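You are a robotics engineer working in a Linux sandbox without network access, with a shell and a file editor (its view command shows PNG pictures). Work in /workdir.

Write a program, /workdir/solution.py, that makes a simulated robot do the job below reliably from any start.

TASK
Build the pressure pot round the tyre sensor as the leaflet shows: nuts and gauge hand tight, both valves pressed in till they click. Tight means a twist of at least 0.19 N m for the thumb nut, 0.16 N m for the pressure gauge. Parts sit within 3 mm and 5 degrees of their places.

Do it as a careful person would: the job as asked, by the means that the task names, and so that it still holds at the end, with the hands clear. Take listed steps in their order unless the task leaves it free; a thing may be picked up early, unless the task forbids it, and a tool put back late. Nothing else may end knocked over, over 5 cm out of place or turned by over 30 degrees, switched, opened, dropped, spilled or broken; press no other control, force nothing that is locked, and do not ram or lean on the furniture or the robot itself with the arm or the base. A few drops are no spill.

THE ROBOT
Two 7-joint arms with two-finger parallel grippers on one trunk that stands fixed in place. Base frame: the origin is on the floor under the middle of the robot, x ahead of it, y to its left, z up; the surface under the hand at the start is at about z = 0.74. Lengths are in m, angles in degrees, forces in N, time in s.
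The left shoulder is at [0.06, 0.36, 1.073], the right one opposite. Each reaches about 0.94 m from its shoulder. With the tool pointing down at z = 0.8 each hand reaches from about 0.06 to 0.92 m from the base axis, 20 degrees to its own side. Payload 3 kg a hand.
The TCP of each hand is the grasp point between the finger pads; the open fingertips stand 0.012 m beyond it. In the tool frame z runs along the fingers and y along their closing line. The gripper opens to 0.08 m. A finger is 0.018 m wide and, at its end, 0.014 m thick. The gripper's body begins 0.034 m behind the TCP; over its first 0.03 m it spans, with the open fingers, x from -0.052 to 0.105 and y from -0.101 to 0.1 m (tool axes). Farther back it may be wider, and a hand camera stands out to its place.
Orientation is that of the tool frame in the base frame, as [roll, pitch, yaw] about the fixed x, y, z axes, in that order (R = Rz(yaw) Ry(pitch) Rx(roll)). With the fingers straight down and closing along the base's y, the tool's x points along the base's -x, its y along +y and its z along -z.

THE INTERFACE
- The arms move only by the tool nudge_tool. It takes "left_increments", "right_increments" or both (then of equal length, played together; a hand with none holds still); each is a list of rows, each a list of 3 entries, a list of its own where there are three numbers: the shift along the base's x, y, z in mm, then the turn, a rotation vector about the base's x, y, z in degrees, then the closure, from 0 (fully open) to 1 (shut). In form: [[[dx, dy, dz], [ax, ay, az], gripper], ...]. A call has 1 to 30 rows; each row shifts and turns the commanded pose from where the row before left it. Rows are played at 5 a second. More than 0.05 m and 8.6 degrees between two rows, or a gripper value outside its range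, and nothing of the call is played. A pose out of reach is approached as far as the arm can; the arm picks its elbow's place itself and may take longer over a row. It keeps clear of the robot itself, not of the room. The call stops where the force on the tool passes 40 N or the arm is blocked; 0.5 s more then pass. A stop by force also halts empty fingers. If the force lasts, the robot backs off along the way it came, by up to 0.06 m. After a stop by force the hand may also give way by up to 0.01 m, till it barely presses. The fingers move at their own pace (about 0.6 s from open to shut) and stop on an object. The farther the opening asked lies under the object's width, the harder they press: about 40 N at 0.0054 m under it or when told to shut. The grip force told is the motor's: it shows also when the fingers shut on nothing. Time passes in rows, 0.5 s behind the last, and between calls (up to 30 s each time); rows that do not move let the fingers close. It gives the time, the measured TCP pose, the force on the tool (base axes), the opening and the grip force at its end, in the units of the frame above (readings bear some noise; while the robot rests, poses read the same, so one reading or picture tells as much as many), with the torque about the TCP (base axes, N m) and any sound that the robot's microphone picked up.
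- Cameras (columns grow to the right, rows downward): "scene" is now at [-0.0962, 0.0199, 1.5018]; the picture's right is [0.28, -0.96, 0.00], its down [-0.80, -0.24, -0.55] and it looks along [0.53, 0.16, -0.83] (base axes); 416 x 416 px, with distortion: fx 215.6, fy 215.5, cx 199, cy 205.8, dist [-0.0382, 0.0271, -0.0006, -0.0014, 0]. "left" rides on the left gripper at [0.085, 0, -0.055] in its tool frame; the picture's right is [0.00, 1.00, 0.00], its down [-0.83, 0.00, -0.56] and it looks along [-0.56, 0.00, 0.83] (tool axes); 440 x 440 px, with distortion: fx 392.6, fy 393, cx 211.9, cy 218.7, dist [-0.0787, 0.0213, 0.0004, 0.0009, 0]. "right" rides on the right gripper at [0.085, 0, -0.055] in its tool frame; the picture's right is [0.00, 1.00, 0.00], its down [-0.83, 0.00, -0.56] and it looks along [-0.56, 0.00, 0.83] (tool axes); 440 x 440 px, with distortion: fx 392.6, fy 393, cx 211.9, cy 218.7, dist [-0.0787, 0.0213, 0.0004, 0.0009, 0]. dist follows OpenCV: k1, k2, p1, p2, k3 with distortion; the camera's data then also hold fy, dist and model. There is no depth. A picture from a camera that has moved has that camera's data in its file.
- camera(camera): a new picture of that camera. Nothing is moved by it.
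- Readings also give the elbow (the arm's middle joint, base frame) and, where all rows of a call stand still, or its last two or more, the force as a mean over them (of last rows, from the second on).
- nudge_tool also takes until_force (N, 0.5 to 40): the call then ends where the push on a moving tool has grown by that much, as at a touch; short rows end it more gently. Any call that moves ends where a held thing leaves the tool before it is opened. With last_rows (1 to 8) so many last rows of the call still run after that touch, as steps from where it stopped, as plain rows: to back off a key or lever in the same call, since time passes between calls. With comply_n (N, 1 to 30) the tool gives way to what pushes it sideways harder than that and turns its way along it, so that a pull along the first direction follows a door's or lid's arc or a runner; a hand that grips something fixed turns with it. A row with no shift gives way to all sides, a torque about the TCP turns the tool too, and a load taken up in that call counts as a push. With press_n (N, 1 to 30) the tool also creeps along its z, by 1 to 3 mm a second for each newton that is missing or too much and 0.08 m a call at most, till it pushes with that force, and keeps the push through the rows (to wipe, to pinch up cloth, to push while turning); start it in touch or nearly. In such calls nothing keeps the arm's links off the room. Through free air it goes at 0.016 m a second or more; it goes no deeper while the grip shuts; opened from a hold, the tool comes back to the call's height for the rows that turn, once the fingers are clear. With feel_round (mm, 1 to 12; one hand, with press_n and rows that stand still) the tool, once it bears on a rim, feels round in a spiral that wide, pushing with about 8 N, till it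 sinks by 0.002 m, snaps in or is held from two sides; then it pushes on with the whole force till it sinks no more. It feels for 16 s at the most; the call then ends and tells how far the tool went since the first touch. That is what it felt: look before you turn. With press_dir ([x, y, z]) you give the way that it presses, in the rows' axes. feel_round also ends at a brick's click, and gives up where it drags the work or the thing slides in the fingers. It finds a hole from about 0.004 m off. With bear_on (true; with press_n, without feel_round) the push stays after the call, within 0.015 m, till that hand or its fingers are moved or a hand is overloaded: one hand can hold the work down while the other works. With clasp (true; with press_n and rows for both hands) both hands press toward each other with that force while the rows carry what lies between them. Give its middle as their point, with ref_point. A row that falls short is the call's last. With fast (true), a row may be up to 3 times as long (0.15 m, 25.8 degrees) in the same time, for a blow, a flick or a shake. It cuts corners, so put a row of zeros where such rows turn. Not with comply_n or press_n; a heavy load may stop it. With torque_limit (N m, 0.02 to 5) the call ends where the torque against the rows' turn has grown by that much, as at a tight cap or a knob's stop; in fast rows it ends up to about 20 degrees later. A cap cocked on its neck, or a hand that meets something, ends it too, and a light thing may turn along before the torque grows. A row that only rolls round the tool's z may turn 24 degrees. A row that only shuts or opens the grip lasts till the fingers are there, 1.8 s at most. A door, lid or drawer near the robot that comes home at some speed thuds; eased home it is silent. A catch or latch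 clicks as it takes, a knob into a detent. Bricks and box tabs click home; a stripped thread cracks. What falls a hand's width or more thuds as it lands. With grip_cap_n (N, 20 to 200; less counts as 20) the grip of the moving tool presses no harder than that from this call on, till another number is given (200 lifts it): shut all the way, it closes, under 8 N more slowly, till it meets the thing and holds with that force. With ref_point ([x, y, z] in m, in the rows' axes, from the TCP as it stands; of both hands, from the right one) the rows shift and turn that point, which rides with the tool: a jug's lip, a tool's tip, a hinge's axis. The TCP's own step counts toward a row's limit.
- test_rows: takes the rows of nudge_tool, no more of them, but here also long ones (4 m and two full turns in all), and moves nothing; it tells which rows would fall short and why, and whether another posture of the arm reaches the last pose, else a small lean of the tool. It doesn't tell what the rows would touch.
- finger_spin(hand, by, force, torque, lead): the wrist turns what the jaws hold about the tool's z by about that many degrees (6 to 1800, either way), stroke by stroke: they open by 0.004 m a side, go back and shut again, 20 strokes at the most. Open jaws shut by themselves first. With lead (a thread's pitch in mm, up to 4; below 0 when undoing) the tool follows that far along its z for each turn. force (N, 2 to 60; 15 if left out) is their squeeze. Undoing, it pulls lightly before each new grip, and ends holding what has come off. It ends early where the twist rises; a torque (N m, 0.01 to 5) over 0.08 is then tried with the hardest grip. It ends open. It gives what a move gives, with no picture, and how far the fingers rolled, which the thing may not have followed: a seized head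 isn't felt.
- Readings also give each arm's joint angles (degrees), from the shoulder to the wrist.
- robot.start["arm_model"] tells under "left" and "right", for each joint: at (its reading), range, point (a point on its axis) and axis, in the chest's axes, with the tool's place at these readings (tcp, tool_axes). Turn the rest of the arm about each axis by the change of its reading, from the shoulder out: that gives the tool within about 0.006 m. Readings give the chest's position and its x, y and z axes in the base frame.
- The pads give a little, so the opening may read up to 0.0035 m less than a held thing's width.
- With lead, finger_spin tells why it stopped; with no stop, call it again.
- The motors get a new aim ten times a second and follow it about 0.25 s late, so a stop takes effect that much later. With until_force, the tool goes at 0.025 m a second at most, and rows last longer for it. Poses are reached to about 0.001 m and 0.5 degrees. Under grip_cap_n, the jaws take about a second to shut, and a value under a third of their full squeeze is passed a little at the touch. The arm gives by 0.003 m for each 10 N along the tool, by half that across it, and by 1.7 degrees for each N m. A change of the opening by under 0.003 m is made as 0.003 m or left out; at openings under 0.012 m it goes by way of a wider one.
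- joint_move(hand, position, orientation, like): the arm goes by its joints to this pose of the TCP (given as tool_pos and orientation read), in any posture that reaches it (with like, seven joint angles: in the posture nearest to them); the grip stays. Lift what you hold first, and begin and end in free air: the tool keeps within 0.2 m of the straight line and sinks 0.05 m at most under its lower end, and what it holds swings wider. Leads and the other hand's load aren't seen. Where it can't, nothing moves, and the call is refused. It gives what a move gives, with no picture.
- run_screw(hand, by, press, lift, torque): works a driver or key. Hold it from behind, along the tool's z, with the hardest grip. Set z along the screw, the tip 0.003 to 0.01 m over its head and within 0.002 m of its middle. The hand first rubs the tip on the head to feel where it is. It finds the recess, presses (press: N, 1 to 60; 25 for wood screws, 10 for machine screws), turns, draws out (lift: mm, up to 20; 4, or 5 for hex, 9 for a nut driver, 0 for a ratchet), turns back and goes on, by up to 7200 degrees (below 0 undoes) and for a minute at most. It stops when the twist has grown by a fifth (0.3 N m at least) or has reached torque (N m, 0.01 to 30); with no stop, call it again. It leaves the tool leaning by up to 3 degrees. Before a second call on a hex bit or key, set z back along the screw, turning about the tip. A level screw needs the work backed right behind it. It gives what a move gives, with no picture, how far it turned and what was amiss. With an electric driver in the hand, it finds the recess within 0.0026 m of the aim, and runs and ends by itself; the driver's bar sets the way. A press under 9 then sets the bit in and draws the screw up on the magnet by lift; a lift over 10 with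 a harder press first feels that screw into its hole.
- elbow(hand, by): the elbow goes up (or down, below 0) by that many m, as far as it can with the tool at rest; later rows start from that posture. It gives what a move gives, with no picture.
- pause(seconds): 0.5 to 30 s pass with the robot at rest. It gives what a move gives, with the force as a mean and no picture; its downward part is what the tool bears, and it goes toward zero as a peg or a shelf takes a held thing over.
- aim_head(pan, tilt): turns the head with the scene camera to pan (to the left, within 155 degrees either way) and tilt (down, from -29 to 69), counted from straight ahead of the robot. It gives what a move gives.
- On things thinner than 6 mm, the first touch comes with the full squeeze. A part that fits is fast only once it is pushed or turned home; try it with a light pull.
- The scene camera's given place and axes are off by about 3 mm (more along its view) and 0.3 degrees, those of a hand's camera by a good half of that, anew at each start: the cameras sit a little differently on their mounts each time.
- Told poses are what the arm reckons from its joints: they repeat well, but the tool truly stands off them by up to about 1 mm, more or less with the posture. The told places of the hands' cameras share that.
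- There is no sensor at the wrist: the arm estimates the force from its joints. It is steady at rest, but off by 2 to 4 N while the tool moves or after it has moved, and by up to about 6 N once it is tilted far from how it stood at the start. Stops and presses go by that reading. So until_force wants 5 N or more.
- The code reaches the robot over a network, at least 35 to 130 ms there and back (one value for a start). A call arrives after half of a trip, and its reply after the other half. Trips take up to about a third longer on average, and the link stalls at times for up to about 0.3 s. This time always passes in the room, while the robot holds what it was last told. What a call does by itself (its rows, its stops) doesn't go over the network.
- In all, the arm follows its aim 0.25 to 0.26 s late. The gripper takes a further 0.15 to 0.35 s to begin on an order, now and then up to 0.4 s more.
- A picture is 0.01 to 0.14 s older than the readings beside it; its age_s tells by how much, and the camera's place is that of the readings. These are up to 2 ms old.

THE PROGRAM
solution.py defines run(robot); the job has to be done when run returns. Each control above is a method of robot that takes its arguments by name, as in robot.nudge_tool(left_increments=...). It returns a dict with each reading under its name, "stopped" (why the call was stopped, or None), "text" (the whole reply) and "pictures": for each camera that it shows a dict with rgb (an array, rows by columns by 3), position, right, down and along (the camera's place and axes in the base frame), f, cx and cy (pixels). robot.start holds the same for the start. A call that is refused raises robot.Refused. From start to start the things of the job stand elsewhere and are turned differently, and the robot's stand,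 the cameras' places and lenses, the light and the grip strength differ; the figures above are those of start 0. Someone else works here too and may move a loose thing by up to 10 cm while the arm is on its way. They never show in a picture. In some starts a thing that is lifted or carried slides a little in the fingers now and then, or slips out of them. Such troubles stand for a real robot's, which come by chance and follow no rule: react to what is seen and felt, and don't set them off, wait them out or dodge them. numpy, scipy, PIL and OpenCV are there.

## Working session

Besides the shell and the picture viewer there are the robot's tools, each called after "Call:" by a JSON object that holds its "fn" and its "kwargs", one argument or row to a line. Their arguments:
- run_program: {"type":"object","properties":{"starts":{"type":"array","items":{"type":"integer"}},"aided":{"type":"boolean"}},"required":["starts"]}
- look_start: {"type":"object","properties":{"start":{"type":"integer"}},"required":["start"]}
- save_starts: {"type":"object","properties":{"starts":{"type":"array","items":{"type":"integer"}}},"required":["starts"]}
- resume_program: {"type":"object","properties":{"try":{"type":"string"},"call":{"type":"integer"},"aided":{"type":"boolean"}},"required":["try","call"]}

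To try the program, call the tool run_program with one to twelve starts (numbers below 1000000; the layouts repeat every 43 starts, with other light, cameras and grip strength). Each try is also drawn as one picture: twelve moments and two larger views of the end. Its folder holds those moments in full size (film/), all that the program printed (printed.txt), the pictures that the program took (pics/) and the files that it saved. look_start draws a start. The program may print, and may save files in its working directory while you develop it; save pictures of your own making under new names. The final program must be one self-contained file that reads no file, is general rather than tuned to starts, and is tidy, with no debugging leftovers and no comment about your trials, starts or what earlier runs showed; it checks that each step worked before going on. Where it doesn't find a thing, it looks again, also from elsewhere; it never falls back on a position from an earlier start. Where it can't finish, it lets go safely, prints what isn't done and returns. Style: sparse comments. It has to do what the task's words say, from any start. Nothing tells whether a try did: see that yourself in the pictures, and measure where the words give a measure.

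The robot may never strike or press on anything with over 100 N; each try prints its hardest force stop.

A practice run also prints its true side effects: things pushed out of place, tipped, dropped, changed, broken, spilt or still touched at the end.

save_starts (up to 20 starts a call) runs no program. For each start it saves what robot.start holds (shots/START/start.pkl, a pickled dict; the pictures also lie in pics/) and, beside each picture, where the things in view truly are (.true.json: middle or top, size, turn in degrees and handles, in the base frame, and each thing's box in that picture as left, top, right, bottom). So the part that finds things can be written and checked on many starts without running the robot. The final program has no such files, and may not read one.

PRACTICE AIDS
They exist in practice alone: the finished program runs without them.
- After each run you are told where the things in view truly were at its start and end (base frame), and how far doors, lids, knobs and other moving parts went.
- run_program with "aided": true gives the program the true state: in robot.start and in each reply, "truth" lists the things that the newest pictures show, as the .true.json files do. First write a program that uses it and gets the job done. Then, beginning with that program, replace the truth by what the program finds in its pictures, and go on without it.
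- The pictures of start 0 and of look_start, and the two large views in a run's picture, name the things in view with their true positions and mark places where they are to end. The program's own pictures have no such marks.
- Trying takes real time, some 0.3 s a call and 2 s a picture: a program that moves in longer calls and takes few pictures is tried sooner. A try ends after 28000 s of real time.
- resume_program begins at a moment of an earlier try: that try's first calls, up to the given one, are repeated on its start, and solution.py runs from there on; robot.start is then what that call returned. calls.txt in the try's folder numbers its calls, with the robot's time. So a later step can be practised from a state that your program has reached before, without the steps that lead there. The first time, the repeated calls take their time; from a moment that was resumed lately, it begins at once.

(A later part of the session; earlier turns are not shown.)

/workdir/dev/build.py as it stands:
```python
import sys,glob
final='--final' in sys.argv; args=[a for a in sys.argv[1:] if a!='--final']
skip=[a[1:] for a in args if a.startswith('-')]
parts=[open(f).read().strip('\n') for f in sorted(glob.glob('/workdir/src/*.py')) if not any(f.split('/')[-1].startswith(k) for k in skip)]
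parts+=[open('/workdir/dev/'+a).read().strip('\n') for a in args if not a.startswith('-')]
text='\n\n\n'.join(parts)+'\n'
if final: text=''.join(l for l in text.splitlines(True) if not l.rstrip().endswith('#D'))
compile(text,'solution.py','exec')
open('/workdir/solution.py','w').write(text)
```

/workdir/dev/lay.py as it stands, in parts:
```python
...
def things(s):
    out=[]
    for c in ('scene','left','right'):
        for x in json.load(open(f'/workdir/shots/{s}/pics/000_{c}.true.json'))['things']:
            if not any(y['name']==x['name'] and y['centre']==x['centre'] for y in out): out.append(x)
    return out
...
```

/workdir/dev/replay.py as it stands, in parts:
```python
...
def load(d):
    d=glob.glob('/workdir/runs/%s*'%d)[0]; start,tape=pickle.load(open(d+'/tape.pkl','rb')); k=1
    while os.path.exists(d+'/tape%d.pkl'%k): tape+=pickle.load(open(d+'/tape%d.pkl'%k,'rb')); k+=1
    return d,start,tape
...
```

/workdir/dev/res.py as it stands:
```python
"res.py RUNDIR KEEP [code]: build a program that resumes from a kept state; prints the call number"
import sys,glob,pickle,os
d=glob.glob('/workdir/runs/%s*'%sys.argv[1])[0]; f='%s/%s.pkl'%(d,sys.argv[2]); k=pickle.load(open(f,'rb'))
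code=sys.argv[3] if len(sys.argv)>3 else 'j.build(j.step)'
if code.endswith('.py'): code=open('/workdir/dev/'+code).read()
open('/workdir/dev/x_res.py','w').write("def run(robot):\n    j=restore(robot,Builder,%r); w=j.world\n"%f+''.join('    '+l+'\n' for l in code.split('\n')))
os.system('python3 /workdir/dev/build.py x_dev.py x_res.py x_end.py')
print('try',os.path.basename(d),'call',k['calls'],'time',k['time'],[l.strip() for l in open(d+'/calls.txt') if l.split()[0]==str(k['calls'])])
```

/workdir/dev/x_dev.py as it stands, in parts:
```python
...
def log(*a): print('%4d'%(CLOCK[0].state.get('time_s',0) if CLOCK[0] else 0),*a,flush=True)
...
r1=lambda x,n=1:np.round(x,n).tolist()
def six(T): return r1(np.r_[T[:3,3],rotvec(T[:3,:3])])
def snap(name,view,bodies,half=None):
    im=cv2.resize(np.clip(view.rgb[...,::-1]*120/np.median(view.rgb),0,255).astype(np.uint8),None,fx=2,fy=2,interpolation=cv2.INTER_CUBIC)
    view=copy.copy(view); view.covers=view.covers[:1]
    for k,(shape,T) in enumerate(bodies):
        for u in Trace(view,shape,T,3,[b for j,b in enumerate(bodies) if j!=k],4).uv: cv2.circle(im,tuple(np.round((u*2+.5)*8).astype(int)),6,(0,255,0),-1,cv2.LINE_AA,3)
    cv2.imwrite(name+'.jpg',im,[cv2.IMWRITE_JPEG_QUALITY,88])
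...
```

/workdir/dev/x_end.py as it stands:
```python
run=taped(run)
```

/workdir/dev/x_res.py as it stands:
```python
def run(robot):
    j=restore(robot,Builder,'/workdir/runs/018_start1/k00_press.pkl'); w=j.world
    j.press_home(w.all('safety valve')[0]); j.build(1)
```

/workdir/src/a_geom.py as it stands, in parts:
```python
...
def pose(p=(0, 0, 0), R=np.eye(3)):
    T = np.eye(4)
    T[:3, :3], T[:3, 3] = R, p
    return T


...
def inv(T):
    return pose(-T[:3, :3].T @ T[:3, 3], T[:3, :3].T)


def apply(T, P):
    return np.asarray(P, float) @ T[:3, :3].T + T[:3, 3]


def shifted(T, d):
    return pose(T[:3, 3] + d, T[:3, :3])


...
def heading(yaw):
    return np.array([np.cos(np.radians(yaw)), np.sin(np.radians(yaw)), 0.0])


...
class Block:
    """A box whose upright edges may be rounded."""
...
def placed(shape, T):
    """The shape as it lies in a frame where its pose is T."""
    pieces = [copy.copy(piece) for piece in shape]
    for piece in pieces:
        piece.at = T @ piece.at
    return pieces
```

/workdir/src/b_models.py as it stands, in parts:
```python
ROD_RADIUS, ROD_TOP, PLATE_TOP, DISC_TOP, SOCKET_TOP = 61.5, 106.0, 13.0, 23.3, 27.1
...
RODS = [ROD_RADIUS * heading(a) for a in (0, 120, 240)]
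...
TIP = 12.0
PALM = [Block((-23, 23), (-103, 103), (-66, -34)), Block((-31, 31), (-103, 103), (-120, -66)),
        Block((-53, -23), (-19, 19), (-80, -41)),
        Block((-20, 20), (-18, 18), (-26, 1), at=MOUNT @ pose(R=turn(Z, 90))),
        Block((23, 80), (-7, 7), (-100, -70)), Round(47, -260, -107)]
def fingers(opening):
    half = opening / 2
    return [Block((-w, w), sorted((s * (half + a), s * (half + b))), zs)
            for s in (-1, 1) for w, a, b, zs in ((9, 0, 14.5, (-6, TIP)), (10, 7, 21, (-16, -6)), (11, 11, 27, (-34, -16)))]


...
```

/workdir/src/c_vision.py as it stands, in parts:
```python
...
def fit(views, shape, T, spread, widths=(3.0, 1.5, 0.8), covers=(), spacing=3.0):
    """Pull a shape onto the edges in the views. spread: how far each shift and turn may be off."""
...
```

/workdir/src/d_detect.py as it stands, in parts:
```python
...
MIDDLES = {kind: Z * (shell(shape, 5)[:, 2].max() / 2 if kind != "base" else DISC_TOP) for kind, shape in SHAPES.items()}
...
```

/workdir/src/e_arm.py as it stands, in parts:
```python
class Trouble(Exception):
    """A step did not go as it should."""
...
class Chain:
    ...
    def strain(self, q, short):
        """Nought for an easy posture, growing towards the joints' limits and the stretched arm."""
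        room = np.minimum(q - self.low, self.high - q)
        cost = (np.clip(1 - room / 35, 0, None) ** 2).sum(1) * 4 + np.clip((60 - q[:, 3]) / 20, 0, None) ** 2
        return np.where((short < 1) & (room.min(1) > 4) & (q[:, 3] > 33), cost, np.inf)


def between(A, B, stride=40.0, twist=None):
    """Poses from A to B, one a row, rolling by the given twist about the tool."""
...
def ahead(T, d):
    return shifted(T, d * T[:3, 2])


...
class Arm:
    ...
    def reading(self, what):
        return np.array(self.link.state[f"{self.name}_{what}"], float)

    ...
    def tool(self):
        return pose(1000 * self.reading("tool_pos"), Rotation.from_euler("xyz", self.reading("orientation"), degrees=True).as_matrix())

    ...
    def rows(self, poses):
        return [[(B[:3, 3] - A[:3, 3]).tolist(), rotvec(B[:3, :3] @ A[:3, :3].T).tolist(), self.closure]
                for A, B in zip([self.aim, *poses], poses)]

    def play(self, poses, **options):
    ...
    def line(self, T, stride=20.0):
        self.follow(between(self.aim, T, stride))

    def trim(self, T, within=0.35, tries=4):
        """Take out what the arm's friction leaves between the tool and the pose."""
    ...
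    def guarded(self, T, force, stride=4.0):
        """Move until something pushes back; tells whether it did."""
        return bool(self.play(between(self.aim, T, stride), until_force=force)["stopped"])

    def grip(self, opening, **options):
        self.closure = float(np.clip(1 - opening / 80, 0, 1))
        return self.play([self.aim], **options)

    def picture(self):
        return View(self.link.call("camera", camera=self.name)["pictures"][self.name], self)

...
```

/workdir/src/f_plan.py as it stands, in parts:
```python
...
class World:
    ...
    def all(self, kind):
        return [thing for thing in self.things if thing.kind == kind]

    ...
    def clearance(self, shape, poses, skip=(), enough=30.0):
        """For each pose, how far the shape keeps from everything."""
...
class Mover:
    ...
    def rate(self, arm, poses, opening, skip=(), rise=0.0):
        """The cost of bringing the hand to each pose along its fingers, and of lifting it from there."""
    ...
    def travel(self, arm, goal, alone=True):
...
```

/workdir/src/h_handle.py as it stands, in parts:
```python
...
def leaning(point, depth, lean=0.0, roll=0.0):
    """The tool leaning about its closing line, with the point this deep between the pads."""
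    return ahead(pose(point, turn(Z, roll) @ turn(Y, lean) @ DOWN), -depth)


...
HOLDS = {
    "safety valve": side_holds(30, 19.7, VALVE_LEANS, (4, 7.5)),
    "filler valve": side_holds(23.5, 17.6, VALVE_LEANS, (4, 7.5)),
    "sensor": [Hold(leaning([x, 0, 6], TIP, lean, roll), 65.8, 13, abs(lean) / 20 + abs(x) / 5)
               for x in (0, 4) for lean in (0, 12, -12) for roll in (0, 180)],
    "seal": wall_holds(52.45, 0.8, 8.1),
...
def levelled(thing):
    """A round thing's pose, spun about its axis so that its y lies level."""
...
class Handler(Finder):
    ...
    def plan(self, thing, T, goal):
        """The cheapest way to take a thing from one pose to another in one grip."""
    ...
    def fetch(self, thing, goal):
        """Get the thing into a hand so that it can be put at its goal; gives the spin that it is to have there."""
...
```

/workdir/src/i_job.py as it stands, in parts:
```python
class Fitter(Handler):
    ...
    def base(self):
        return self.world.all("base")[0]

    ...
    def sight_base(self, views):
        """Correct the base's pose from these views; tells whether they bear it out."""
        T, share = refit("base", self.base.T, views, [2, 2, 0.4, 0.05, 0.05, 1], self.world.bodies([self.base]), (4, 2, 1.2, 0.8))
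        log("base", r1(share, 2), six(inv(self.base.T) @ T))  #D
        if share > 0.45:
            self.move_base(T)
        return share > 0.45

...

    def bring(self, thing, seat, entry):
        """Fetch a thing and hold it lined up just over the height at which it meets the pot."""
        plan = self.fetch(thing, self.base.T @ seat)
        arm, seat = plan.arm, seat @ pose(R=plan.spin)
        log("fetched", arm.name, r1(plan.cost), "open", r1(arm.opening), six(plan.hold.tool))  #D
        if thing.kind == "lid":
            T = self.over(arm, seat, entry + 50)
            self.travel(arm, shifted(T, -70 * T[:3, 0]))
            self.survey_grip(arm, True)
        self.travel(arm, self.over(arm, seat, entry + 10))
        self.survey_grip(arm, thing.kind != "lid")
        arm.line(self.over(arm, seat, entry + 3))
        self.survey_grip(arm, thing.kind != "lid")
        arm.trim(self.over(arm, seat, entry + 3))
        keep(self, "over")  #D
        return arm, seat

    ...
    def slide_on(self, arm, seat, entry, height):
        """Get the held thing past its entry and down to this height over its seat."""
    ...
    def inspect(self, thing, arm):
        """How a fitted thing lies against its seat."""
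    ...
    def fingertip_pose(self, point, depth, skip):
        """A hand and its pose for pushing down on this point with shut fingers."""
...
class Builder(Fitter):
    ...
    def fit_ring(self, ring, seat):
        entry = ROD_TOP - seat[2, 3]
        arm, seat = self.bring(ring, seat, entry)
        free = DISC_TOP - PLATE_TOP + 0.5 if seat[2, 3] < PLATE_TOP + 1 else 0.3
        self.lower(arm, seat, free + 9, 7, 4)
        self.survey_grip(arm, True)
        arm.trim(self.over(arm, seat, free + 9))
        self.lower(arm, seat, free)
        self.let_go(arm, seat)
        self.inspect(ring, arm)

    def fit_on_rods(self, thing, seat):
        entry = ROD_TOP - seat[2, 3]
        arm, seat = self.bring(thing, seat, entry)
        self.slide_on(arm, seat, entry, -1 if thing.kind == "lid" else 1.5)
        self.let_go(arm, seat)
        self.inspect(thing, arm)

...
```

```bash
cd /workdir; cat > dev/sub.py <<'EOF'
def sub(p,a,b):
    p='/workdir/src/'+p if '/' not in p else p
    s=open(p).read(); assert s.count(a)==1,(p,s.count(a),a); open(p,'w').write(s.replace(a,b))
def meth(p,name,new,indent='    '):
    "replace a def (up to the next def/class of the same or lower indent) by new text"
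    import re
    p='/workdir/src/'+p; L=open(p).read().split('\n')
    i=[k for k,l in enumerate(L) if l.startswith(indent+'def '+name+'(')]; assert len(i)==1,(name,i); i=i[0]; k=i+1
    while k<len(L) and (not L[k].strip() or L[k].startswith(indent+' ')): k+=1
    while not L[k-1].strip(): k-=1
    L[i:k]=new.strip('\n').split('\n') if new.strip() else []
    open(p,'w').write('\n'.join(L))
EOF
cd dev; python3 - <<'EOF'
from sub import *
meth('i_job.py','press_home','''
    def press_home(self, valve):
        """Push a valve that stands in its socket with shut fingers, bringing it upright on the way."""
        length = 2 * MIDDLES[valve.kind]
        top = apply(valve.T, length)
        arm, T = self.fingertip_pose(top, 2, [valve])
        self.travel(arm, shifted(T, 25 * Z))
        view = arm.picture()
        self.sight_base([view])
        T = shifted(T, apply(valve.T, length) - top)
        pivot = pose(2 * Z)
        stance, share = fit([view], placed(valve.shape, inv(pivot)), shifted(valve.T, 5 * Z) @ pivot, [0.3, 0.3, 0.8, 4, 4, 0],
                            (6, 4, 2, 1.2, 0.8), [self.base.body], 2)
        lean = (apply(stance @ inv(pivot), length) - apply(valve.T, length)) * [1, 1, 0]
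        log("lean", r1(share, 2), r1(lean), six(inv(valve.T) @ stance @ inv(pivot)))  #D
        snap(f"{self.step:02d}_lean", view, [self.base.body, (valve.shape, stance @ inv(pivot))])  #D
        arm.grip(0)
        arm.line(shifted(T, lean + 11 * Z))
        arm.trim(shifted(T, lean + 11 * Z))
        heard, slack = len(self.link.sounds), arm.reading("force")[2]
        arm.guarded(shifted(arm.aim, -14 * Z), 6, 1.5)
        log("touch", r1((arm.tool - T)[:3, 3]), r1(arm.reading("force")))  #D
        arm.play(between(arm.aim, shifted(arm.aim, -3 * Z), 1))
        sways = [1.8 * heading(a) for a in range(0, 720, 120)]
        aside = np.zeros(3)
        for _ in range(20):
            push = arm.reading("force")[2] - slack
            if push > 29:
                if not sways:
                    break
                aside = sways.pop()
            drift = (T[:3, 3] + aside - arm.tool[:3, 3]) * [1, 1, 0]
            reply = arm.play(between(arm.aim, shifted(arm.aim, np.clip(0.8 * drift, -2, 2) - np.clip((32 - push) / 3, 0, 2.5) * Z), 1.2))
            log("push", r1((arm.tool - T)[:3, 3]), r1(arm.reading("force")))  #D
            if reply["stopped"] or self.link.sounds[heard:]:
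                break
        proud = arm.tool[2, 3] - T[2, 3]
        arm.line(shifted(T, 30 * Z), 8)
        arm.grip(80)
        if not (abs(proud) < 2 or self.link.sounds[heard:] and abs(proud) < 3.5):
            raise Trouble(f"the {valve.kind} did not click")
''')
EOF
python3 res.py 018 k00_press "j.press_home(w.all('safety valve')[0]); j.build(1)"
```

```text
try 018_start1 call 50 time 86.0 ['50 86.0 s nudge_tool']
```

Call:
{"fn": "resume_program", "kwargs": {
  "try": "018_start1",
  "call": 50
}}

```text
start 1: the program ran to its end; ended at 208 s after 69 calls; force stops 1, the hardest at 40 N; side effects: none; picture: runs/020_start1/film.png
truly, at the start (base frame, m): pot base middle [0.637, 0.066, 0.804], turned -91.0 degrees; sealed tyre sensor middle [0.563, 0.219, 0.764], turned 65.0 degrees; rubber seal middle [0.735, 0.395, 0.761], turned -91.0 degrees; pot tube middle [0.718, 0.233, 0.778], turned 6.0 degrees; rubber seal middle [0.585, 0.397, 0.761], turned -91.0 degrees; pot lid middle [0.733, -0.125, 0.773], turned -91.0 degrees; thick washer middle [0.61, -0.084, 0.76], turned -91.0 degrees; thick washer middle [0.61, -0.139, 0.76], turned -91.0 degrees; thick washer middle [0.609, -0.194, 0.76], turned -91.0 degrees; thumb nut middle [0.498, -0.248, 0.758], turned 89.0 degrees; thumb nut middle [0.517, -0.007, 0.758], turned 40.0 degrees; thumb nut middle [0.652, -0.307, 0.758], turned 127.0 degrees; pressure gauge middle [0.739, -0.265, 0.776], turned -91.0 degrees; filler valve middle [0.497, -0.315, 0.76], turned 36.0 degrees; safety valve middle [0.57, -0.209, 0.76], turned 27.0 degrees; beige parts board middle [0.647, 0.066, 0.753], turned -91.0 degrees
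truly, at the end (base frame, m): pot base middle [0.637, 0.066, 0.804], turned -91.0 degrees; sealed tyre sensor middle [0.563, 0.219, 0.764], turned 65.0 degrees; rubber seal middle [0.735, 0.395, 0.761], turned -91.0 degrees; pot tube middle [0.718, 0.233, 0.778], turned 6.0 degrees; rubber seal middle [0.585, 0.397, 0.761], turned -91.0 degrees; pot lid middle [0.733, -0.125, 0.773], turned -91.0 degrees; thick washer middle [0.61, -0.139, 0.76], turned -91.0 degrees; thick washer middle [0.609, -0.194, 0.76], turned -91.0 degrees; thumb nut middle [0.498, -0.248, 0.758], turned 89.0 degrees; thumb nut middle [0.517, -0.007, 0.758], turned 40.0 degrees; thumb nut middle [0.652, -0.307, 0.758], turned 127.0 degrees; pressure gauge middle [0.739, -0.265, 0.776], turned -91.0 degrees; filler valve middle [0.57, 0.122, 0.793], turned 163.0 degrees; safety valve middle [0.568, 0.012, 0.788], turned -103.0 degrees; beige parts board middle [0.647, 0.066, 0.753], turned -91.0 degrees; pressure pot leaflet middle [0.983, 0.063, 0.873], turned -86.0 degrees
  96 base 0.71 [-0.9, 0.3, -1.2, 0.1, -0.0, 0.2]
  96 lean 0.56 [-2.3, 0.4, 0.0] [-0.1, 0.1, 7.8, -3.4, -0.2, -0.0]
 103 touch [-2.2, 0.6, 7.8] [0.0, -0.6, 0.3]
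 106 push [-0.7, 0.7, 7.6] [-2.0, -2.2, 10.8]
 107 push [0.3, 0.7, 7.5] [-2.0, -1.5, 16.7]
 109 push [0.3, 0.3, 7.1] [-2.8, -3.0, 19.1]
 110 push [0.1, 0.3, 6.7] [-3.6, -3.3, 23.8]
 111 push [0.3, 0.6, 6.5] [-4.6, -4.3, 29.6]
 112 push [-0.3, -0.2, 5.5] [-6.1, -3.6, 30.8]
 113 heard snap
 113 push [-0.5, -1.3, 1.0] [-5.4, -0.9, 10.2]
 117 STEP 1 filler valve
 150 fetched right 8.6 open 16.5 [-7.0, 0.0, 26.2, 148.3, -0.0, 102.0]
 154 grip 0.62 [-0.1, -0.1, -1.1, -0.0, -0.0, -0.1] 16.5
 154 base 0.78 [0.6, -0.7, 0.3, 0.1, 0.0, -0.1]
 156 grip 0.59 [0.1, -0.0, -0.0, -0.0, -0.5, -0.0] 16.5
 156 base 0.77 [0.0, 0.4, 0.0, 0.0, 0.0, 0.0]
 161 lower True [0.3, 0.1, 9.6] [-0.1, -1.5, 1.2]
 169 feel the right tool went since the first touch: [-0.0006, -0.0003, -0.0035] | stops so far: 1, the hardest at 40 N | stopped in row 1 (right hand): it sank and bears again, or is held from two sides; the commanded pose is now the measured one
 178 base 0.76 [-0.3, 0.8, -0.1, 0.0, -0.1, 0.1]
 178 lean 0.75 [1.2, -1.5, 0.0] [0.1, -0.1, 4.9, 1.7, 1.2, 0.0]
 186 touch [0.9, -0.8, 6.2] [-1.3, 0.7, 1.2]
 189 push [0.6, -0.0, 6.0] [-1.5, -1.0, 9.9]
 190 push [-0.6, 0.4, 5.7] [0.4, -1.1, 13.9]
 192 push [0.8, 0.9, 5.1] [-0.6, -1.5, 17.4]
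 193 heard snap
 193 push [0.4, -0.5, 1.0] [0.8, -1.6, 14.8]
 196 STEP 2 sensor
CRASH Unreachable('there is no way to grip the sensor') fetch:1360 < bring:1454 < fit_sensor:1581 < build:1622 < run:1680 < run:1669
```

```bash
cd /workdir/dev; cat > off.py <<'EOF'
"offline job from a kept state, with the current sources"
from replay import *
import glob
def job(run,name,cls='Builder'):
    g={}; src='\n\n'.join(open(f).read() for f in sorted(glob.glob('/workdir/src/*.py'))+['/workdir/dev/x_dev.py']); exec(compile(src,'src','exec'),g)
    d,start,tape=load(run)
    class R: pass
    r=R(); r.start=dict(start); r.start.setdefault('time_s',0)
    if 'chest position' not in r.start: r.start.update([x for n,k,x in tape if isinstance(x,dict) and 'time_s' in x][0])
    return g,g['restore'](r,g[cls],d+'/'+name+'.pkl')
EOF
cat > a3.py <<'EOF'
from off import *
g,j=job('020','k02_step'); globals().update({k:v for k,v in g.items() if not k.startswith('__')})
th=j.world.all('sensor')[0]; goal=j.base.T@pose((-6.1,0,DISC_TOP))
for h in HOLDS['sensor']:
    for T,op in((th.T,h.gape),(goal,h.width+6)):
        P=np.array([T@h.tool]); print(six(h.tool),[r1(j.world.clearance(s,P,[th])) for s in(fingers(op),PALM)],[r1(j.rate(a,P,op,[th],25)) for a in j.arms],[r1(j.strain(a,P)) for a in j.arms],end=' | ')
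    print()
EOF
python3 a3.py
```

```text
[0.0, 0.0, 18.0, 0.0, 180.0, 0.0] [[6.0], [1.1]] [[inf], [inf]] [[0.0], [0.3]] | [0.0, 0.0, 18.0, 0.0, 180.0, 0.0] [[6.0], [-1.4]] [[inf], [inf]] [[0.0], [0.0]] | 
[0.0, 0.0, 18.0, 180.0, -0.0, 0.0] [[6.0], [1.1]] [[inf], [inf]] [[0.0], [0.0]] | [0.0, 0.0, 18.0, 180.0, -0.0, 0.0] [[6.0], [-1.4]] [[inf], [inf]] [[0.0], [0.0]] | 
[2.5, 0.0, 17.7, -0.0, -168.0, -0.0] [[4.1], [11.2]] [[0.2], [1.0]] [[0.0], [0.6]] | [2.5, 0.0, 17.7, -0.0, -168.0, -0.0] [[4.1], [-5.0]] [[inf], [inf]] [[0.0], [0.0]] | 
[-2.5, 0.0, 17.7, 179.0, -0.0, 18.8] [[4.1], [-11.8]] [[inf], [inf]] [[0.5], [0.0]] | [-2.5, 0.0, 17.7, 179.0, -0.0, 18.8] [[1.4], [-13.9]] [[inf], [inf]] [[0.0], [0.0]] | 
[-2.5, 0.0, 17.7, 0.0, 168.0, 0.0] [[4.1], [-11.8]] [[inf], [inf]] [[0.5], [0.3]] | [-2.5, 0.0, 17.7, 0.0, 168.0, 0.0] [[1.4], [-13.9]] [[inf], [inf]] [[0.0], [0.0]] | 
[2.5, -0.0, 17.7, -179.0, 0.0, 18.8] [[4.1], [11.2]] [[0.3], [0.2]] [[0.1], [0.0]] | [2.5, -0.0, 17.7, -179.0, 0.0, 18.8] [[4.1], [-7.0]] [[inf], [inf]] [[0.0], [0.0]] | 
[4.0, 0.0, 18.0, 0.0, 180.0, 0.0] [[6.0], [5.1]] [[2.4], [2.8]] [[0.0], [0.3]] | [4.0, 0.0, 18.0, 0.0, 180.0, 0.0] [[6.0], [1.3]] [[inf], [inf]] [[0.0], [0.0]] | 
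[4.0, 0.0, 18.0, 180.0, -0.0, 0.0] [[6.0], [5.1]] [[2.4], [2.4]] [[0.0], [0.0]] | [4.0, 0.0, 18.0, 180.0, -0.0, 0.0] [[6.0], [1.3]] [[inf], [inf]] [[0.0], [0.0]] | 
[6.5, 0.0, 17.7, -0.0, -168.0, -0.0] [[4.1], [14.1]] [[0.0], [0.8]] [[0.0], [0.7]] | [6.5, 0.0, 17.7, -0.0, -168.0, -0.0] [[4.1], [-8.0]] [[inf], [inf]] [[0.0], [0.0]] | 
[1.5, 0.0, 17.7, 179.0, -0.0, 18.8] [[4.1], [-7.9]] [[inf], [inf]] [[0.4], [0.0]] | [1.5, 0.0, 17.7, 179.0, -0.0, 18.8] [[4.2], [-11.0]] [[inf], [inf]] [[0.0], [0.0]] | 
[1.5, 0.0, 17.7, 0.0, 168.0, 0.0] [[4.1], [-7.9]] [[inf], [inf]] [[0.4], [0.3]] | [1.5, 0.0, 17.7, 0.0, 168.0, 0.0] [[4.2], [-11.0]] [[inf], [inf]] [[0.0], [0.0]] | 
[6.5, -0.0, 17.7, -179.0, 0.0, 18.8] [[4.1], [14.1]] [[0.1], [0.0]] [[0.1], [0.0]] | [6.5, -0.0, 17.7, -179.0, 0.0, 18.8] [[4.1], [-6.7]] [[inf], [inf]] [[0.0], [0.0]] | 
```

```bash
cd /workdir/dev; python3 - <<'EOF'
from sub import *
sub('h_handle.py','''for x in (0, 4) for lean in (0, 12, -12) for roll''','''for x in (0, 4, 6, 7.5) for lean in (0, 12, -12) for roll''')
EOF
python3 res.py 020 k02_step
```

```text
try 020_start1 call 114 time 196.5 ['114 196.5 s nudge_tool']
```

Call:
{"fn": "resume_program", "kwargs": {
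  "try": "020_start1",
  "call": 114
}}

```text
start 1: the program ran to its end; ended at 209 s after 5 calls; force stops 1, the hardest at 40 N; side effects: none; picture: runs/021_start1/film.png
truly, at the start (base frame, m): pot base middle [0.637, 0.066, 0.804], turned -91.0 degrees; sealed tyre sensor middle [0.563, 0.219, 0.764], turned 65.0 degrees; rubber seal middle [0.735, 0.395, 0.761], turned -91.0 degrees; pot tube middle [0.718, 0.233, 0.778], turned 6.0 degrees; rubber seal middle [0.585, 0.397, 0.761], turned -91.0 degrees; pot lid middle [0.733, -0.125, 0.773], turned -91.0 degrees; thick washer middle [0.61, -0.084, 0.76], turned -91.0 degrees; thick washer middle [0.61, -0.139, 0.76], turned -91.0 degrees; thick washer middle [0.609, -0.194, 0.76], turned -91.0 degrees; thumb nut middle [0.498, -0.248, 0.758], turned 89.0 degrees; thumb nut middle [0.517, -0.007, 0.758], turned 40.0 degrees; thumb nut middle [0.652, -0.307, 0.758], turned 127.0 degrees; pressure gauge middle [0.739, -0.265, 0.776], turned -91.0 degrees; filler valve middle [0.497, -0.315, 0.76], turned 36.0 degrees; safety valve middle [0.57, -0.209, 0.76], turned 27.0 degrees; beige parts board middle [0.647, 0.066, 0.753], turned -91.0 degrees
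truly, at the end (base frame, m): pot base middle [0.637, 0.066, 0.804], turned -91.0 degrees; sealed tyre sensor middle [0.563, 0.219, 0.764], turned 65.0 degrees; rubber seal middle [0.735, 0.395, 0.761], turned -91.0 degrees; pot tube middle [0.718, 0.233, 0.778], turned 6.0 degrees; rubber seal middle [0.585, 0.397, 0.761], turned -91.0 degrees; pot lid middle [0.733, -0.125, 0.773], turned -91.0 degrees; thick washer middle [0.61, -0.139, 0.76], turned -91.0 degrees; thick washer middle [0.609, -0.194, 0.76], turned -91.0 degrees; thumb nut middle [0.498, -0.248, 0.758], turned 89.0 degrees; thumb nut middle [0.517, -0.007, 0.758], turned 40.0 degrees; thumb nut middle [0.652, -0.307, 0.758], turned 127.0 degrees; pressure gauge middle [0.739, -0.265, 0.776], turned -91.0 degrees; filler valve middle [0.57, 0.122, 0.793], turned 163.0 degrees; safety valve middle [0.568, 0.012, 0.788], turned -103.0 degrees; beige parts board middle [0.647, 0.066, 0.753], turned -91.0 degrees; pressure pot leaflet middle [0.983, 0.063, 0.873], turned -86.0 degrees
 196 STEP 2 sensor
CRASH Unreachable('there is no way to grip the sensor') fetch:1360 < bring:1454 < fit_sensor:1581 < build:1622 < run:1680 < run:1669
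```

```bash
cd /workdir/dev; cat > a3.py <<'EOF'
from off import *
g,j=job('020','k02_step'); globals().update({k:v for k,v in g.items() if not k.startswith('__')})
th=j.world.all('sensor')[0]; goal=j.base.T@pose((-6.1,0,DISC_TOP))
for h in HOLDS['sensor'][::6]+HOLDS['sensor'][1::6]:
    P=np.array([goal@h.tool]); print(six(h.tool),[r1(j.world.clearance([s],P,[th]))[0] for s in PALM],[r1(j.world.clearance(fingers(h.width+6),np.array([ahead(P[0],-d)]),[th]))[0] for d in (0,15,45)])
EOF
python3 a3.py
```

```text
[0.0, 0.0, 18.0, 0.0, 180.0, 0.0] [-1.4, 1.3, 11.6, 30.0, 30.0, 30.0] [6.0, 10.6, 10.7]
[4.0, 0.0, 18.0, 0.0, 180.0, 0.0] [2.6, 1.3, 7.6, 30.0, 30.0, 30.0] [6.0, 14.6, 14.7]
[6.0, 0.0, 18.0, 0.0, 180.0, 0.0] [4.6, 1.3, 5.6, 30.0, 30.0, 30.0] [6.0, 16.6, 16.6]
[7.5, 0.0, 18.0, 0.0, 180.0, 0.0] [6.1, 1.3, 4.1, 30.0, 30.0, 30.0] [6.0, 18.1, 18.1]
[0.0, 0.0, 18.0, 180.0, -0.0, 0.0] [-1.4, 1.3, 30.0, -0.8, 5.3, 30.0] [6.0, 10.6, 10.7]
[4.0, 0.0, 18.0, 180.0, -0.0, 0.0] [2.6, 1.3, 30.0, 2.3, 5.3, 30.0] [6.0, 14.6, 14.7]
[6.0, 0.0, 18.0, 180.0, -0.0, 0.0] [4.6, 1.3, 30.0, 4.3, 5.3, 30.0] [6.0, 16.6, 16.6]
[7.5, 0.0, 18.0, 180.0, -0.0, 0.0] [6.1, 1.3, 30.0, 5.8, 5.3, 30.0] [6.0, 18.1, 18.1]
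```

```bash
cd /workdir/dev; python3 - <<'EOF'
from sub import *
sub('b_models.py','''PALM = [Block((-23, 23), (-103, 103), (-66, -34)), Block((-31, 31), (-103, 103), (-120, -66)),''','''PALM = [Block((-23.5, 23.5), (-103, 103), (-70, -34)), Block((-31, 31), (-103, 103), (-120, -70)),''')
EOF
cat > a3.py <<'EOF'
from off import *
g,j=job('020','k02_step'); globals().update({k:v for k,v in g.items() if not k.startswith('__')})
for kind,p in (('sensor',(-6.1,0,DISC_TOP)),('seal',(0,0,13)),('tube',(0,0,17)),('seal',(0,0,71)),('lid',(0,0,75)),('washer',RODS[0]+83*Z),('nut',RODS[1]+86*Z),('gauge',(0,0,93))):
    th=[t for t in j.world.all(kind) if t.seat is None][0]; goal=j.base.T@pose(p); t=time.time()
    P=j.plan(th,levelled(th),goal); print(kind,r1(P.cost),P.arm and (P.arm.name,six(inv(j.base.T)@goal@pose(R=P.spin)@P.hold.tool)),r1(time.time()-t)); th.T=goal; th.seat=pose(p)
EOF
python3 a3.py; python3 res.py 020 k02_step
```

```text
sensor 6.3 ('left', [1.4, 0.0, 41.3, -180.0, 0.0, -0.0]) 1.2
seal inf None 0.7
tube 2.4 ('left', [20.9, -47.0, 70.0, 37.4, -176.1, 0.0]) 0.9
seal 0.8 ('left', [35.1, -39.0, 83.8, 168.0, 64.5, -0.0]) 0.9
lid 1.2 ('right', [0.0, -0.0, 99.0, 68.9, -166.3, 0.0]) 0.6
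washer inf None 0.2
nut 1.9 ('right', [-30.8, 53.3, 103.0, 68.9, -166.3, 0.0]) 0.1
gauge 0.8 ('right', [0.0, -0.0, 128.0, 68.9, -166.3, 0.0]) 0.2
try 020_start1 call 114 time 196.5 ['114 196.5 s nudge_tool']
```

```bash
cd /workdir/dev; python3 - <<'EOF'
from sub import *
sub('i_job.py','def bring(self, thing, seat, entry):','def bring(self, thing, seat, entry, drop=0.0):')
sub('i_job.py','plan = self.fetch(thing, self.base.T @ seat)','plan = self.fetch(thing, shifted(self.base.T @ seat, drop * Z))')
sub('i_job.py','''        arm, seat = self.bring(ring, seat, entry)
        free = DISC_TOP - PLATE_TOP + 0.5 if seat[2, 3] < PLATE_TOP + 1 else 0.3
''','''        free = DISC_TOP - PLATE_TOP + 0.5 if seat[2, 3] < PLATE_TOP + 1 else 0.3
        arm, seat = self.bring(ring, seat, entry, free)
''')
sub('i_job.py','''        arm, seat = self.bring(thing, seat, entry)
        self.slide_on(arm, seat, entry, -1 if thing.kind == "lid" else 1.5)''','''        arm, seat = self.bring(thing, seat, entry, 2)
        self.slide_on(arm, seat, entry, -1 if thing.kind == "lid" else 2)''')
EOF
sed -i "s/('seal',(0,0,13))/('seal',(0,0,23.8))/; s/RODS\[0\]+83/RODS[0]+85/" a3.py; python3 a3.py; python3 res.py 020 k02_step
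```

```text
sensor 6.3 ('left', [1.4, 0.0, 41.3, -180.0, 0.0, -0.0]) 1.2
seal 2.3 ('left', [-52.2, 5.5, 36.6, 133.8, 120.4, -0.0]) 0.6
tube 2.4 ('left', [20.9, -47.0, 70.0, 37.4, -176.1, 0.0]) 0.8
seal 0.8 ('left', [35.1, -39.0, 83.8, 168.0, 64.5, -0.0]) 0.9
lid 1.2 ('right', [0.0, -0.0, 99.0, 68.9, -166.3, 0.0]) 0.6
washer 2.9 ('right', [61.5, -0.0, 96.3, 68.9, -166.3, 0.0]) 0.4
nut 1.9 ('right', [-30.8, 53.3, 103.0, 68.9, -166.3, 0.0]) 0.1
gauge 0.8 ('right', [0.0, -0.0, 128.0, 68.9, -166.3, 0.0]) 0.2
try 020_start1 call 114 time 196.5 ['114 196.5 s nudge_tool']
```

Call:
{"fn": "resume_program", "kwargs": {
  "try": "020_start1",
  "call": 114
}}

```text
start 1: the program ran to its end; ended at 239 s after 26 calls; force stops 0; side effects: none; picture: runs/022_start1/film.png
truly, at the start (base frame, m): pot base middle [0.637, 0.066, 0.804], turned -91.0 degrees; sealed tyre sensor middle [0.563, 0.219, 0.764], turned 65.0 degrees; rubber seal middle [0.735, 0.395, 0.761], turned -91.0 degrees; pot tube middle [0.718, 0.233, 0.778], turned 6.0 degrees; rubber seal middle [0.585, 0.397, 0.761], turned -91.0 degrees; pot lid middle [0.733, -0.125, 0.773], turned -91.0 degrees; thick washer middle [0.61, -0.084, 0.76], turned -91.0 degrees; thick washer middle [0.61, -0.139, 0.76], turned -91.0 degrees; thick washer middle [0.609, -0.194, 0.76], turned -91.0 degrees; thumb nut middle [0.498, -0.248, 0.758], turned 89.0 degrees; thumb nut middle [0.517, -0.007, 0.758], turned 40.0 degrees; thumb nut middle [0.652, -0.307, 0.758], turned 127.0 degrees; pressure gauge middle [0.739, -0.265, 0.776], turned -91.0 degrees; filler valve middle [0.497, -0.315, 0.76], turned 36.0 degrees; safety valve middle [0.57, -0.209, 0.76], turned 27.0 degrees; beige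 parts board middle [0.647, 0.066, 0.753], turned -91.0 degrees
truly, at the end (base frame, m): pot base middle [0.637, 0.066, 0.804], turned -91.0 degrees; sealed tyre sensor middle [0.66, 0.066, 0.79], turned -91.0 degrees; rubber seal middle [0.735, 0.395, 0.761], turned -91.0 degrees; pot tube middle [0.718, 0.233, 0.778], turned 6.0 degrees; rubber seal middle [0.585, 0.397, 0.761], turned -91.0 degrees; pot lid middle [0.733, -0.125, 0.773], turned -91.0 degrees; thick washer middle [0.61, -0.139, 0.76], turned -91.0 degrees; thick washer middle [0.609, -0.194, 0.76], turned -91.0 degrees; thumb nut middle [0.498, -0.248, 0.758], turned 89.0 degrees; thumb nut middle [0.517, -0.007, 0.758], turned 40.0 degrees; thumb nut middle [0.652, -0.307, 0.758], turned 127.0 degrees; pressure gauge middle [0.739, -0.265, 0.776], turned -91.0 degrees; filler valve middle [0.57, 0.122, 0.793], turned 163.0 degrees; safety valve middle [0.568, 0.012, 0.788], turned -103.0 degrees; beige parts board middle [0.647, 0.066, 0.753], turned -91.0 degrees; pressure pot leaflet middle [0.983, 0.063, 0.873], turned -86.0 degrees
 196 STEP 2 sensor
 221 fetched left 5.4 open 66.1 [7.5, 0.0, 18.0, 180.0, -0.0, 0.0]
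 228 grip 0.45 [-0.6, -0.1, -0.7, -0.2, 0.3, -0.1] 66.1
 228 base 0.57 [-1.4, -0.3, 0.5, 0.1, -0.3, -0.4]
 229 grip 0.39 [-0.2, -0.0, 0.3, 0.2, -0.9, 0.1] 66.1
 229 base 0.56 [0.5, -0.3, 0.4, -0.0, -0.2, 0.0]
 235 lower False [1.2, 0.0, 1.3] [-1.0, 1.3, 0.4]
 236 lower False [1.2, -0.0, 0.8] [-1.7, 1.0, 3.1]
CRASH Trouble('the left hand did not get there: stopped in row 3 (left hand): the held thing left the tool; the commanded pose is now the measured one') follow:871 < line:874 < release:1407 < let_go:1500 < fit_sensor:1583 < build:1622
```

```bash
cd /workdir/dev; cat > tp.py <<'EOF'
"tp.py RUN t0 t1: the calls between two times"
import sys
from replay import *
d,start,tape=load(sys.argv[1]); t=0
K=('time_s','left_','right_','left j','right j','chest','head pan')
for n,k,r in tape:
    if isinstance(r,str): print(t,n,'REFUSED',r[:200]); continue
    t=r.get('time_s',t)
    if float(sys.argv[2])<=t<=float(sys.argv[3]):
        h='left' if 'left_increments' in k or k.get('hand')=='left' or k.get('camera')=='left' else 'right'; rows=k.get(h+'_increments')
        o={a:b for a,b in k.items() if 'incr' not in a}
        if n=='camera': print(t,n,h); continue
        print(t,n[:6],h[0],rows and (len(rows),np.round(np.sum([x[0] for x in rows],0),1).tolist(),np.round(np.sum([x[1] for x in rows],0)).tolist(),round(80-80*rows[-1][2],1)),o or '',np.round(np.array(r[h+'_tool_pos'])*1e3,1).tolist(),'F',r[h+'_force'],'Tz',r[h+'_torque'][2],'w',round(r[h+'_grip_width']*1e3,1),r[h+'_grasp_force'],' | '.join(l[:260] for l in r['text'].split('\n') if not l.startswith(K) and not l.startswith('stops so')))
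EOF
python3 tp.py 022 229 240; ls ../runs/022*/
```

```text
229.5 nudge_ l (1, [-1.1, -0.5, -7.1], [0.0, 0.0, -0.0], 0.0)  [649.8, 66.4, 804.0] F [-0.4, 0.3, -0.6] Tz -0.18 w 66.1 37.1 
229.5 camera left
230.9 nudge_ l (1, [-0.9, -0.4, 0.2], [-0.0, -1.0, 0.0], 0.0)  [648.6, 64.9, 803.8] F [-0.1, 0.5, 1.4] Tz -0.21 w 66.1 37.1 
231.7 nudge_ l (1, [-0.0, 0.6, 0.3], [0.0, 0.0, 0.0], 0.0)  [648.4, 66.0, 803.8] F [-0.5, 0.8, 0.9] Tz -0.14 w 66.1 37.4 
232.6 nudge_ l (1, [0.1, -0.1, 0.3], [0.0, 0.0, 0.0], 0.0)  [648.4, 66.0, 803.9] F [-0.6, 0.7, 1.1] Tz -0.13 w 66.1 37.0 
233.4 nudge_ l (1, [0.1, -0.1, 0.2], [0.0, 0.0, 0.0], 0.0)  [649.7, 65.9, 804.7] F [-0.4, 0.1, 0.0] Tz -0.19 w 66.1 36.7 
235.4 nudge_ l (7, [0.0, 0.0, -9.4], [0.0, -0.0, -0.0], 0.0) {'until_force': 7} [649.6, 65.8, 795.6] F [-1.0, 1.3, 0.4] Tz -0.15 w 66.1 36.8 
236.3 nudge_ l (1, [0.0, 0.0, -2.3], [0.0, -0.0, -0.0], 0.0) {'until_force': 8} [649.7, 65.7, 795.1] F [-1.7, 1.0, 3.1] Tz -0.15 w 66.1 37.4 
238.0 nudge_ l (1, [0.0, 0.0, 0.0], [0.0, 0.0, 0.0], 72.8)  [648.8, 65.8, 793.3] F [-0.4, 1.0, 0.4] Tz -0.1 w 73.3 14.6 
238.9 nudge_ l (3, [-0.2, -0.0, 14.0], [0.0, -0.0, -0.0], 72.8)  [649.1, 65.8, 802.4] F [0.3, 0.2, 0.4] Tz -0.06 w 72.5 0.0 stopped in row 3 (left hand): the held thing left the tool; the commanded pose is now the measured one
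02_228.jpg
02_229.jpg
calls.txt
film
film.png
k02_over.pkl
k02_step.pkl
pics
printed.txt
solution.py
tape.pkl
```

```bash
cd /workdir; python3 - <<'EOF'
import cv2,numpy as np
f=cv2.imread('runs/022_start1/film.png'); a=cv2.imread('runs/022_start1/02_229.jpg')
print(f.shape); cv2.imwrite('v/a.png',np.hstack([cv2.resize(f[600:,740:1180],(880,800),interpolation=cv2.INTER_CUBIC),a[80:]]))
EOF
```

```text
(1000, 1280, 3)
```

View /workdir/v/a.png

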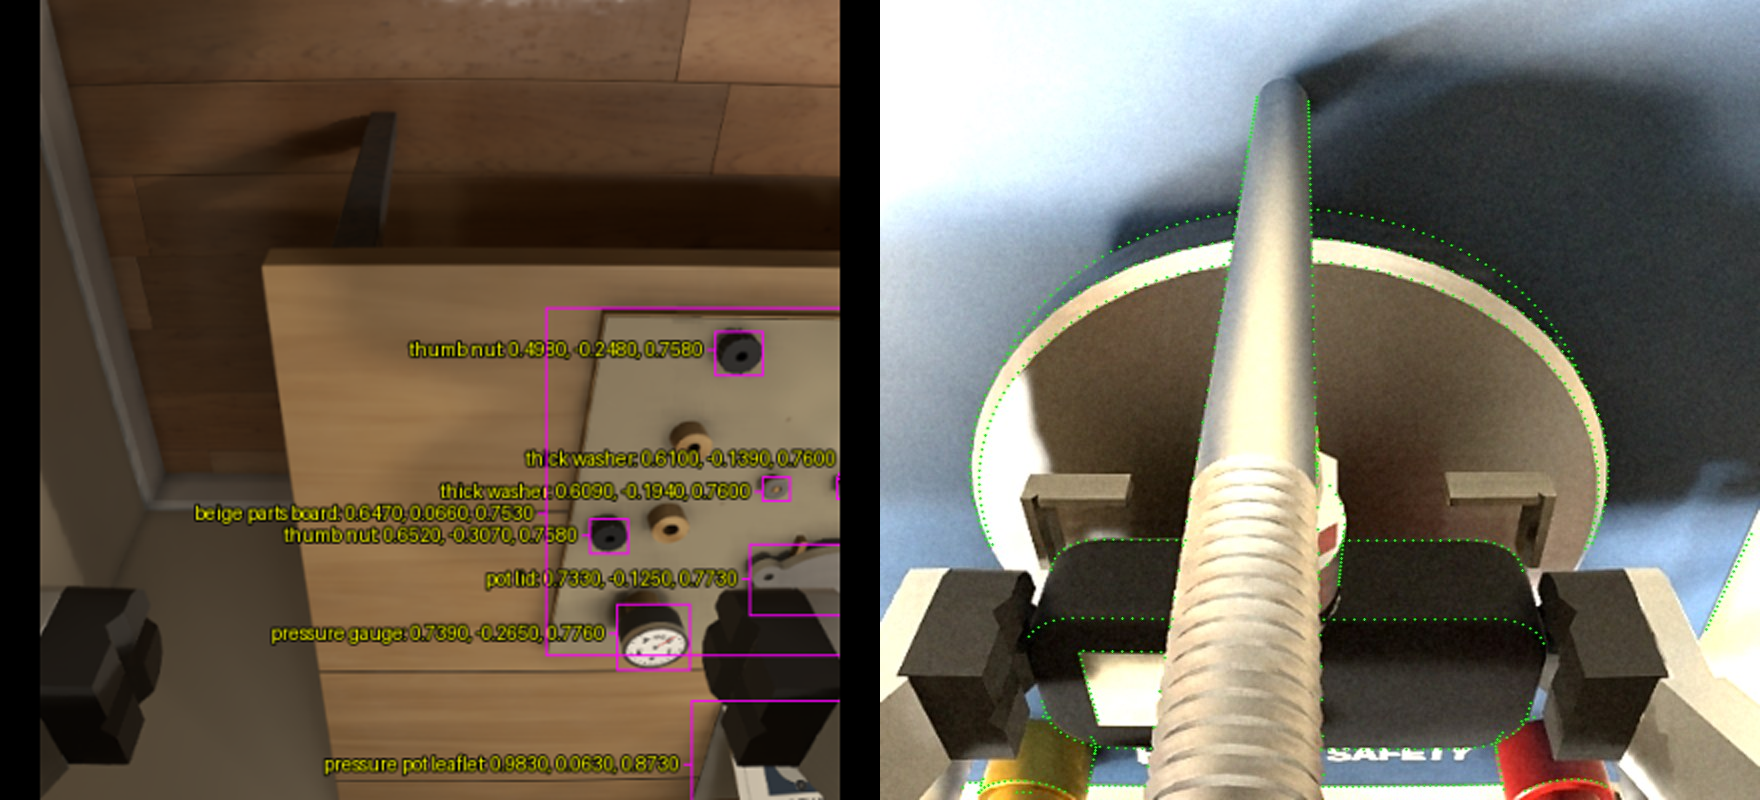

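```bash
cd /workdir/dev; python3 res.py 022 k02_over "a=j.arms[1]; th=a.held; a.held=None; a.aim=a.tool; a.closure=0; th.seat=pose((-6.1,0,DISC_TOP)); th.T=j.base.T@th.seat; w.things.append(th); a.line(shifted(a.aim,70*Z)); j.inspect(th,a); v=j.look(th.centre,130,a,[j.look(th.centre,130,a)]); snap('b',v,[j.base.body,th.body])"; tail -1 ../runs/022*/calls.txt
```

```text
try 022_start1 call 136 time 233.4 ['136 233.4 s nudge_tool']
140 238.9 s nudge_tool
```

Call:
{"fn": "resume_program", "kwargs": {
  "try": "022_start1",
  "call": 140
}}

```text
start 1: the program ran to its end; ended at 252 s after 9 calls; force stops 0; side effects: none; picture: runs/023_start1/film.png
truly, at the start (base frame, m): pot base middle [0.637, 0.066, 0.804], turned -91.0 degrees; sealed tyre sensor middle [0.563, 0.219, 0.764], turned 65.0 degrees; rubber seal middle [0.735, 0.395, 0.761], turned -91.0 degrees; pot tube middle [0.718, 0.233, 0.778], turned 6.0 degrees; rubber seal middle [0.585, 0.397, 0.761], turned -91.0 degrees; pot lid middle [0.733, -0.125, 0.773], turned -91.0 degrees; thick washer middle [0.61, -0.084, 0.76], turned -91.0 degrees; thick washer middle [0.61, -0.139, 0.76], turned -91.0 degrees; thick washer middle [0.609, -0.194, 0.76], turned -91.0 degrees; thumb nut middle [0.498, -0.248, 0.758], turned 89.0 degrees; thumb nut middle [0.517, -0.007, 0.758], turned 40.0 degrees; thumb nut middle [0.652, -0.307, 0.758], turned 127.0 degrees; pressure gauge middle [0.739, -0.265, 0.776], turned -91.0 degrees; filler valve middle [0.497, -0.315, 0.76], turned 36.0 degrees; safety valve middle [0.57, -0.209, 0.76], turned 27.0 degrees; beige parts board middle [0.647, 0.066, 0.753], turned -91.0 degrees
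truly, at the end (base frame, m): pot base middle [0.637, 0.066, 0.804], turned -91.0 degrees; sealed tyre sensor middle [0.66, 0.066, 0.79], turned -91.0 degrees; rubber seal middle [0.735, 0.395, 0.761], turned -91.0 degrees; pot tube middle [0.718, 0.233, 0.778], turned 6.0 degrees; rubber seal middle [0.585, 0.397, 0.761], turned -91.0 degrees; pot lid middle [0.733, -0.125, 0.773], turned -91.0 degrees; thick washer middle [0.61, -0.084, 0.76], turned -91.0 degrees; thick washer middle [0.61, -0.139, 0.76], turned -91.0 degrees; thick washer middle [0.609, -0.194, 0.76], turned -91.0 degrees; thumb nut middle [0.498, -0.248, 0.758], turned 89.0 degrees; thumb nut middle [0.517, -0.007, 0.758], turned 40.0 degrees; thumb nut middle [0.652, -0.307, 0.758], turned 127.0 degrees; pressure gauge middle [0.739, -0.265, 0.776], turned -91.0 degrees; filler valve middle [0.57, 0.122, 0.793], turned 163.0 degrees; safety valve middle [0.568, 0.012, 0.788], turned -103.0 degrees; beige parts board middle [0.647, 0.066, 0.753], turned -91.0 degrees
 246 base 0.66 [-0.4, 0.4, -1.1, -0.0, 0.2, 0.1]
 246 inspect 0.7 [0.6, 0.3, 1.2, 0.7, -0.2, -0.3]
```

```bash
cd /workdir; python3 - <<'EOF'
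import cv2,numpy as np
a=cv2.imread('runs/023_start1/02_in.jpg'); b=cv2.imread('runs/023_start1/b.jpg')
cv2.imwrite('v/a.png',np.hstack([a[100:800,100:800],b[100:800,100:800]]))
EOF
```

```text
(no output)
```

View /workdir/v/a.png

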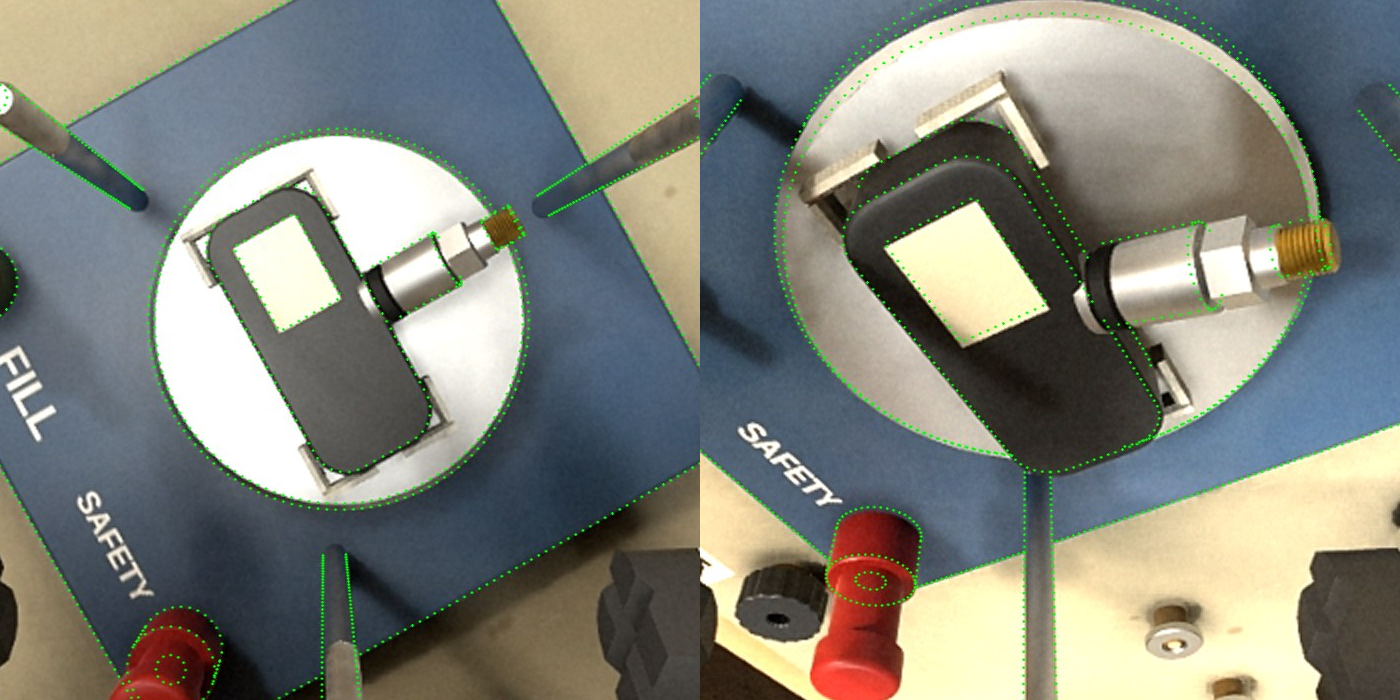

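```bash
cd /workdir/dev; cat > y_touch.py <<'EOF'
a=j.arms[1]; th=a.held; a.held=None; a.aim=a.tool; a.closure=0; th.seat=pose((-6.1,0,DISC_TOP)); th.T=j.base.T@th.seat; w.things.append(th); a.line(shifted(a.aim,70*Z))
j.arms=[a,j.arms[0]]; log('base',six(j.base.T))
for name,p in (('board',(-125,0,0)),('plate',(-75,0,13)),('disc',(-36,0,23.3)),('sensor',(-6,-10,36.1))):
    P=apply(j.base.T,p); poses=np.array([leaning(P+3*Z,TIP,0,r) for r in range(0,360,15)]); c=j.rate(a,poses,0,[th]); T=shifted(poses[c.argmin()],-3*Z)
    if not np.isfinite(c.min()): log(name,'no'); continue
    j.travel(a,shifted(T,25*Z)); a.grip(0); a.line(shifted(T,7*Z)); a.guarded(shifted(T,-6*Z),6,1); a.play([shifted(a.aim,-1.5*Z)]); z1=a.tool[2,3]-TIP; f=a.reading('force')[2]
    a.play([shifted(a.aim,-3*Z)]); log(name,r1(z1),f,r1(a.tool[2,3]-TIP),a.reading('force')[2]); a.line(shifted(T,25*Z))
a.grip(80); j.inspect(th,a)
EOF
python3 res.py 022 k02_over y_touch.py
```

```text
try 022_start1 call 136 time 233.4 ['136 233.4 s nudge_tool']
```

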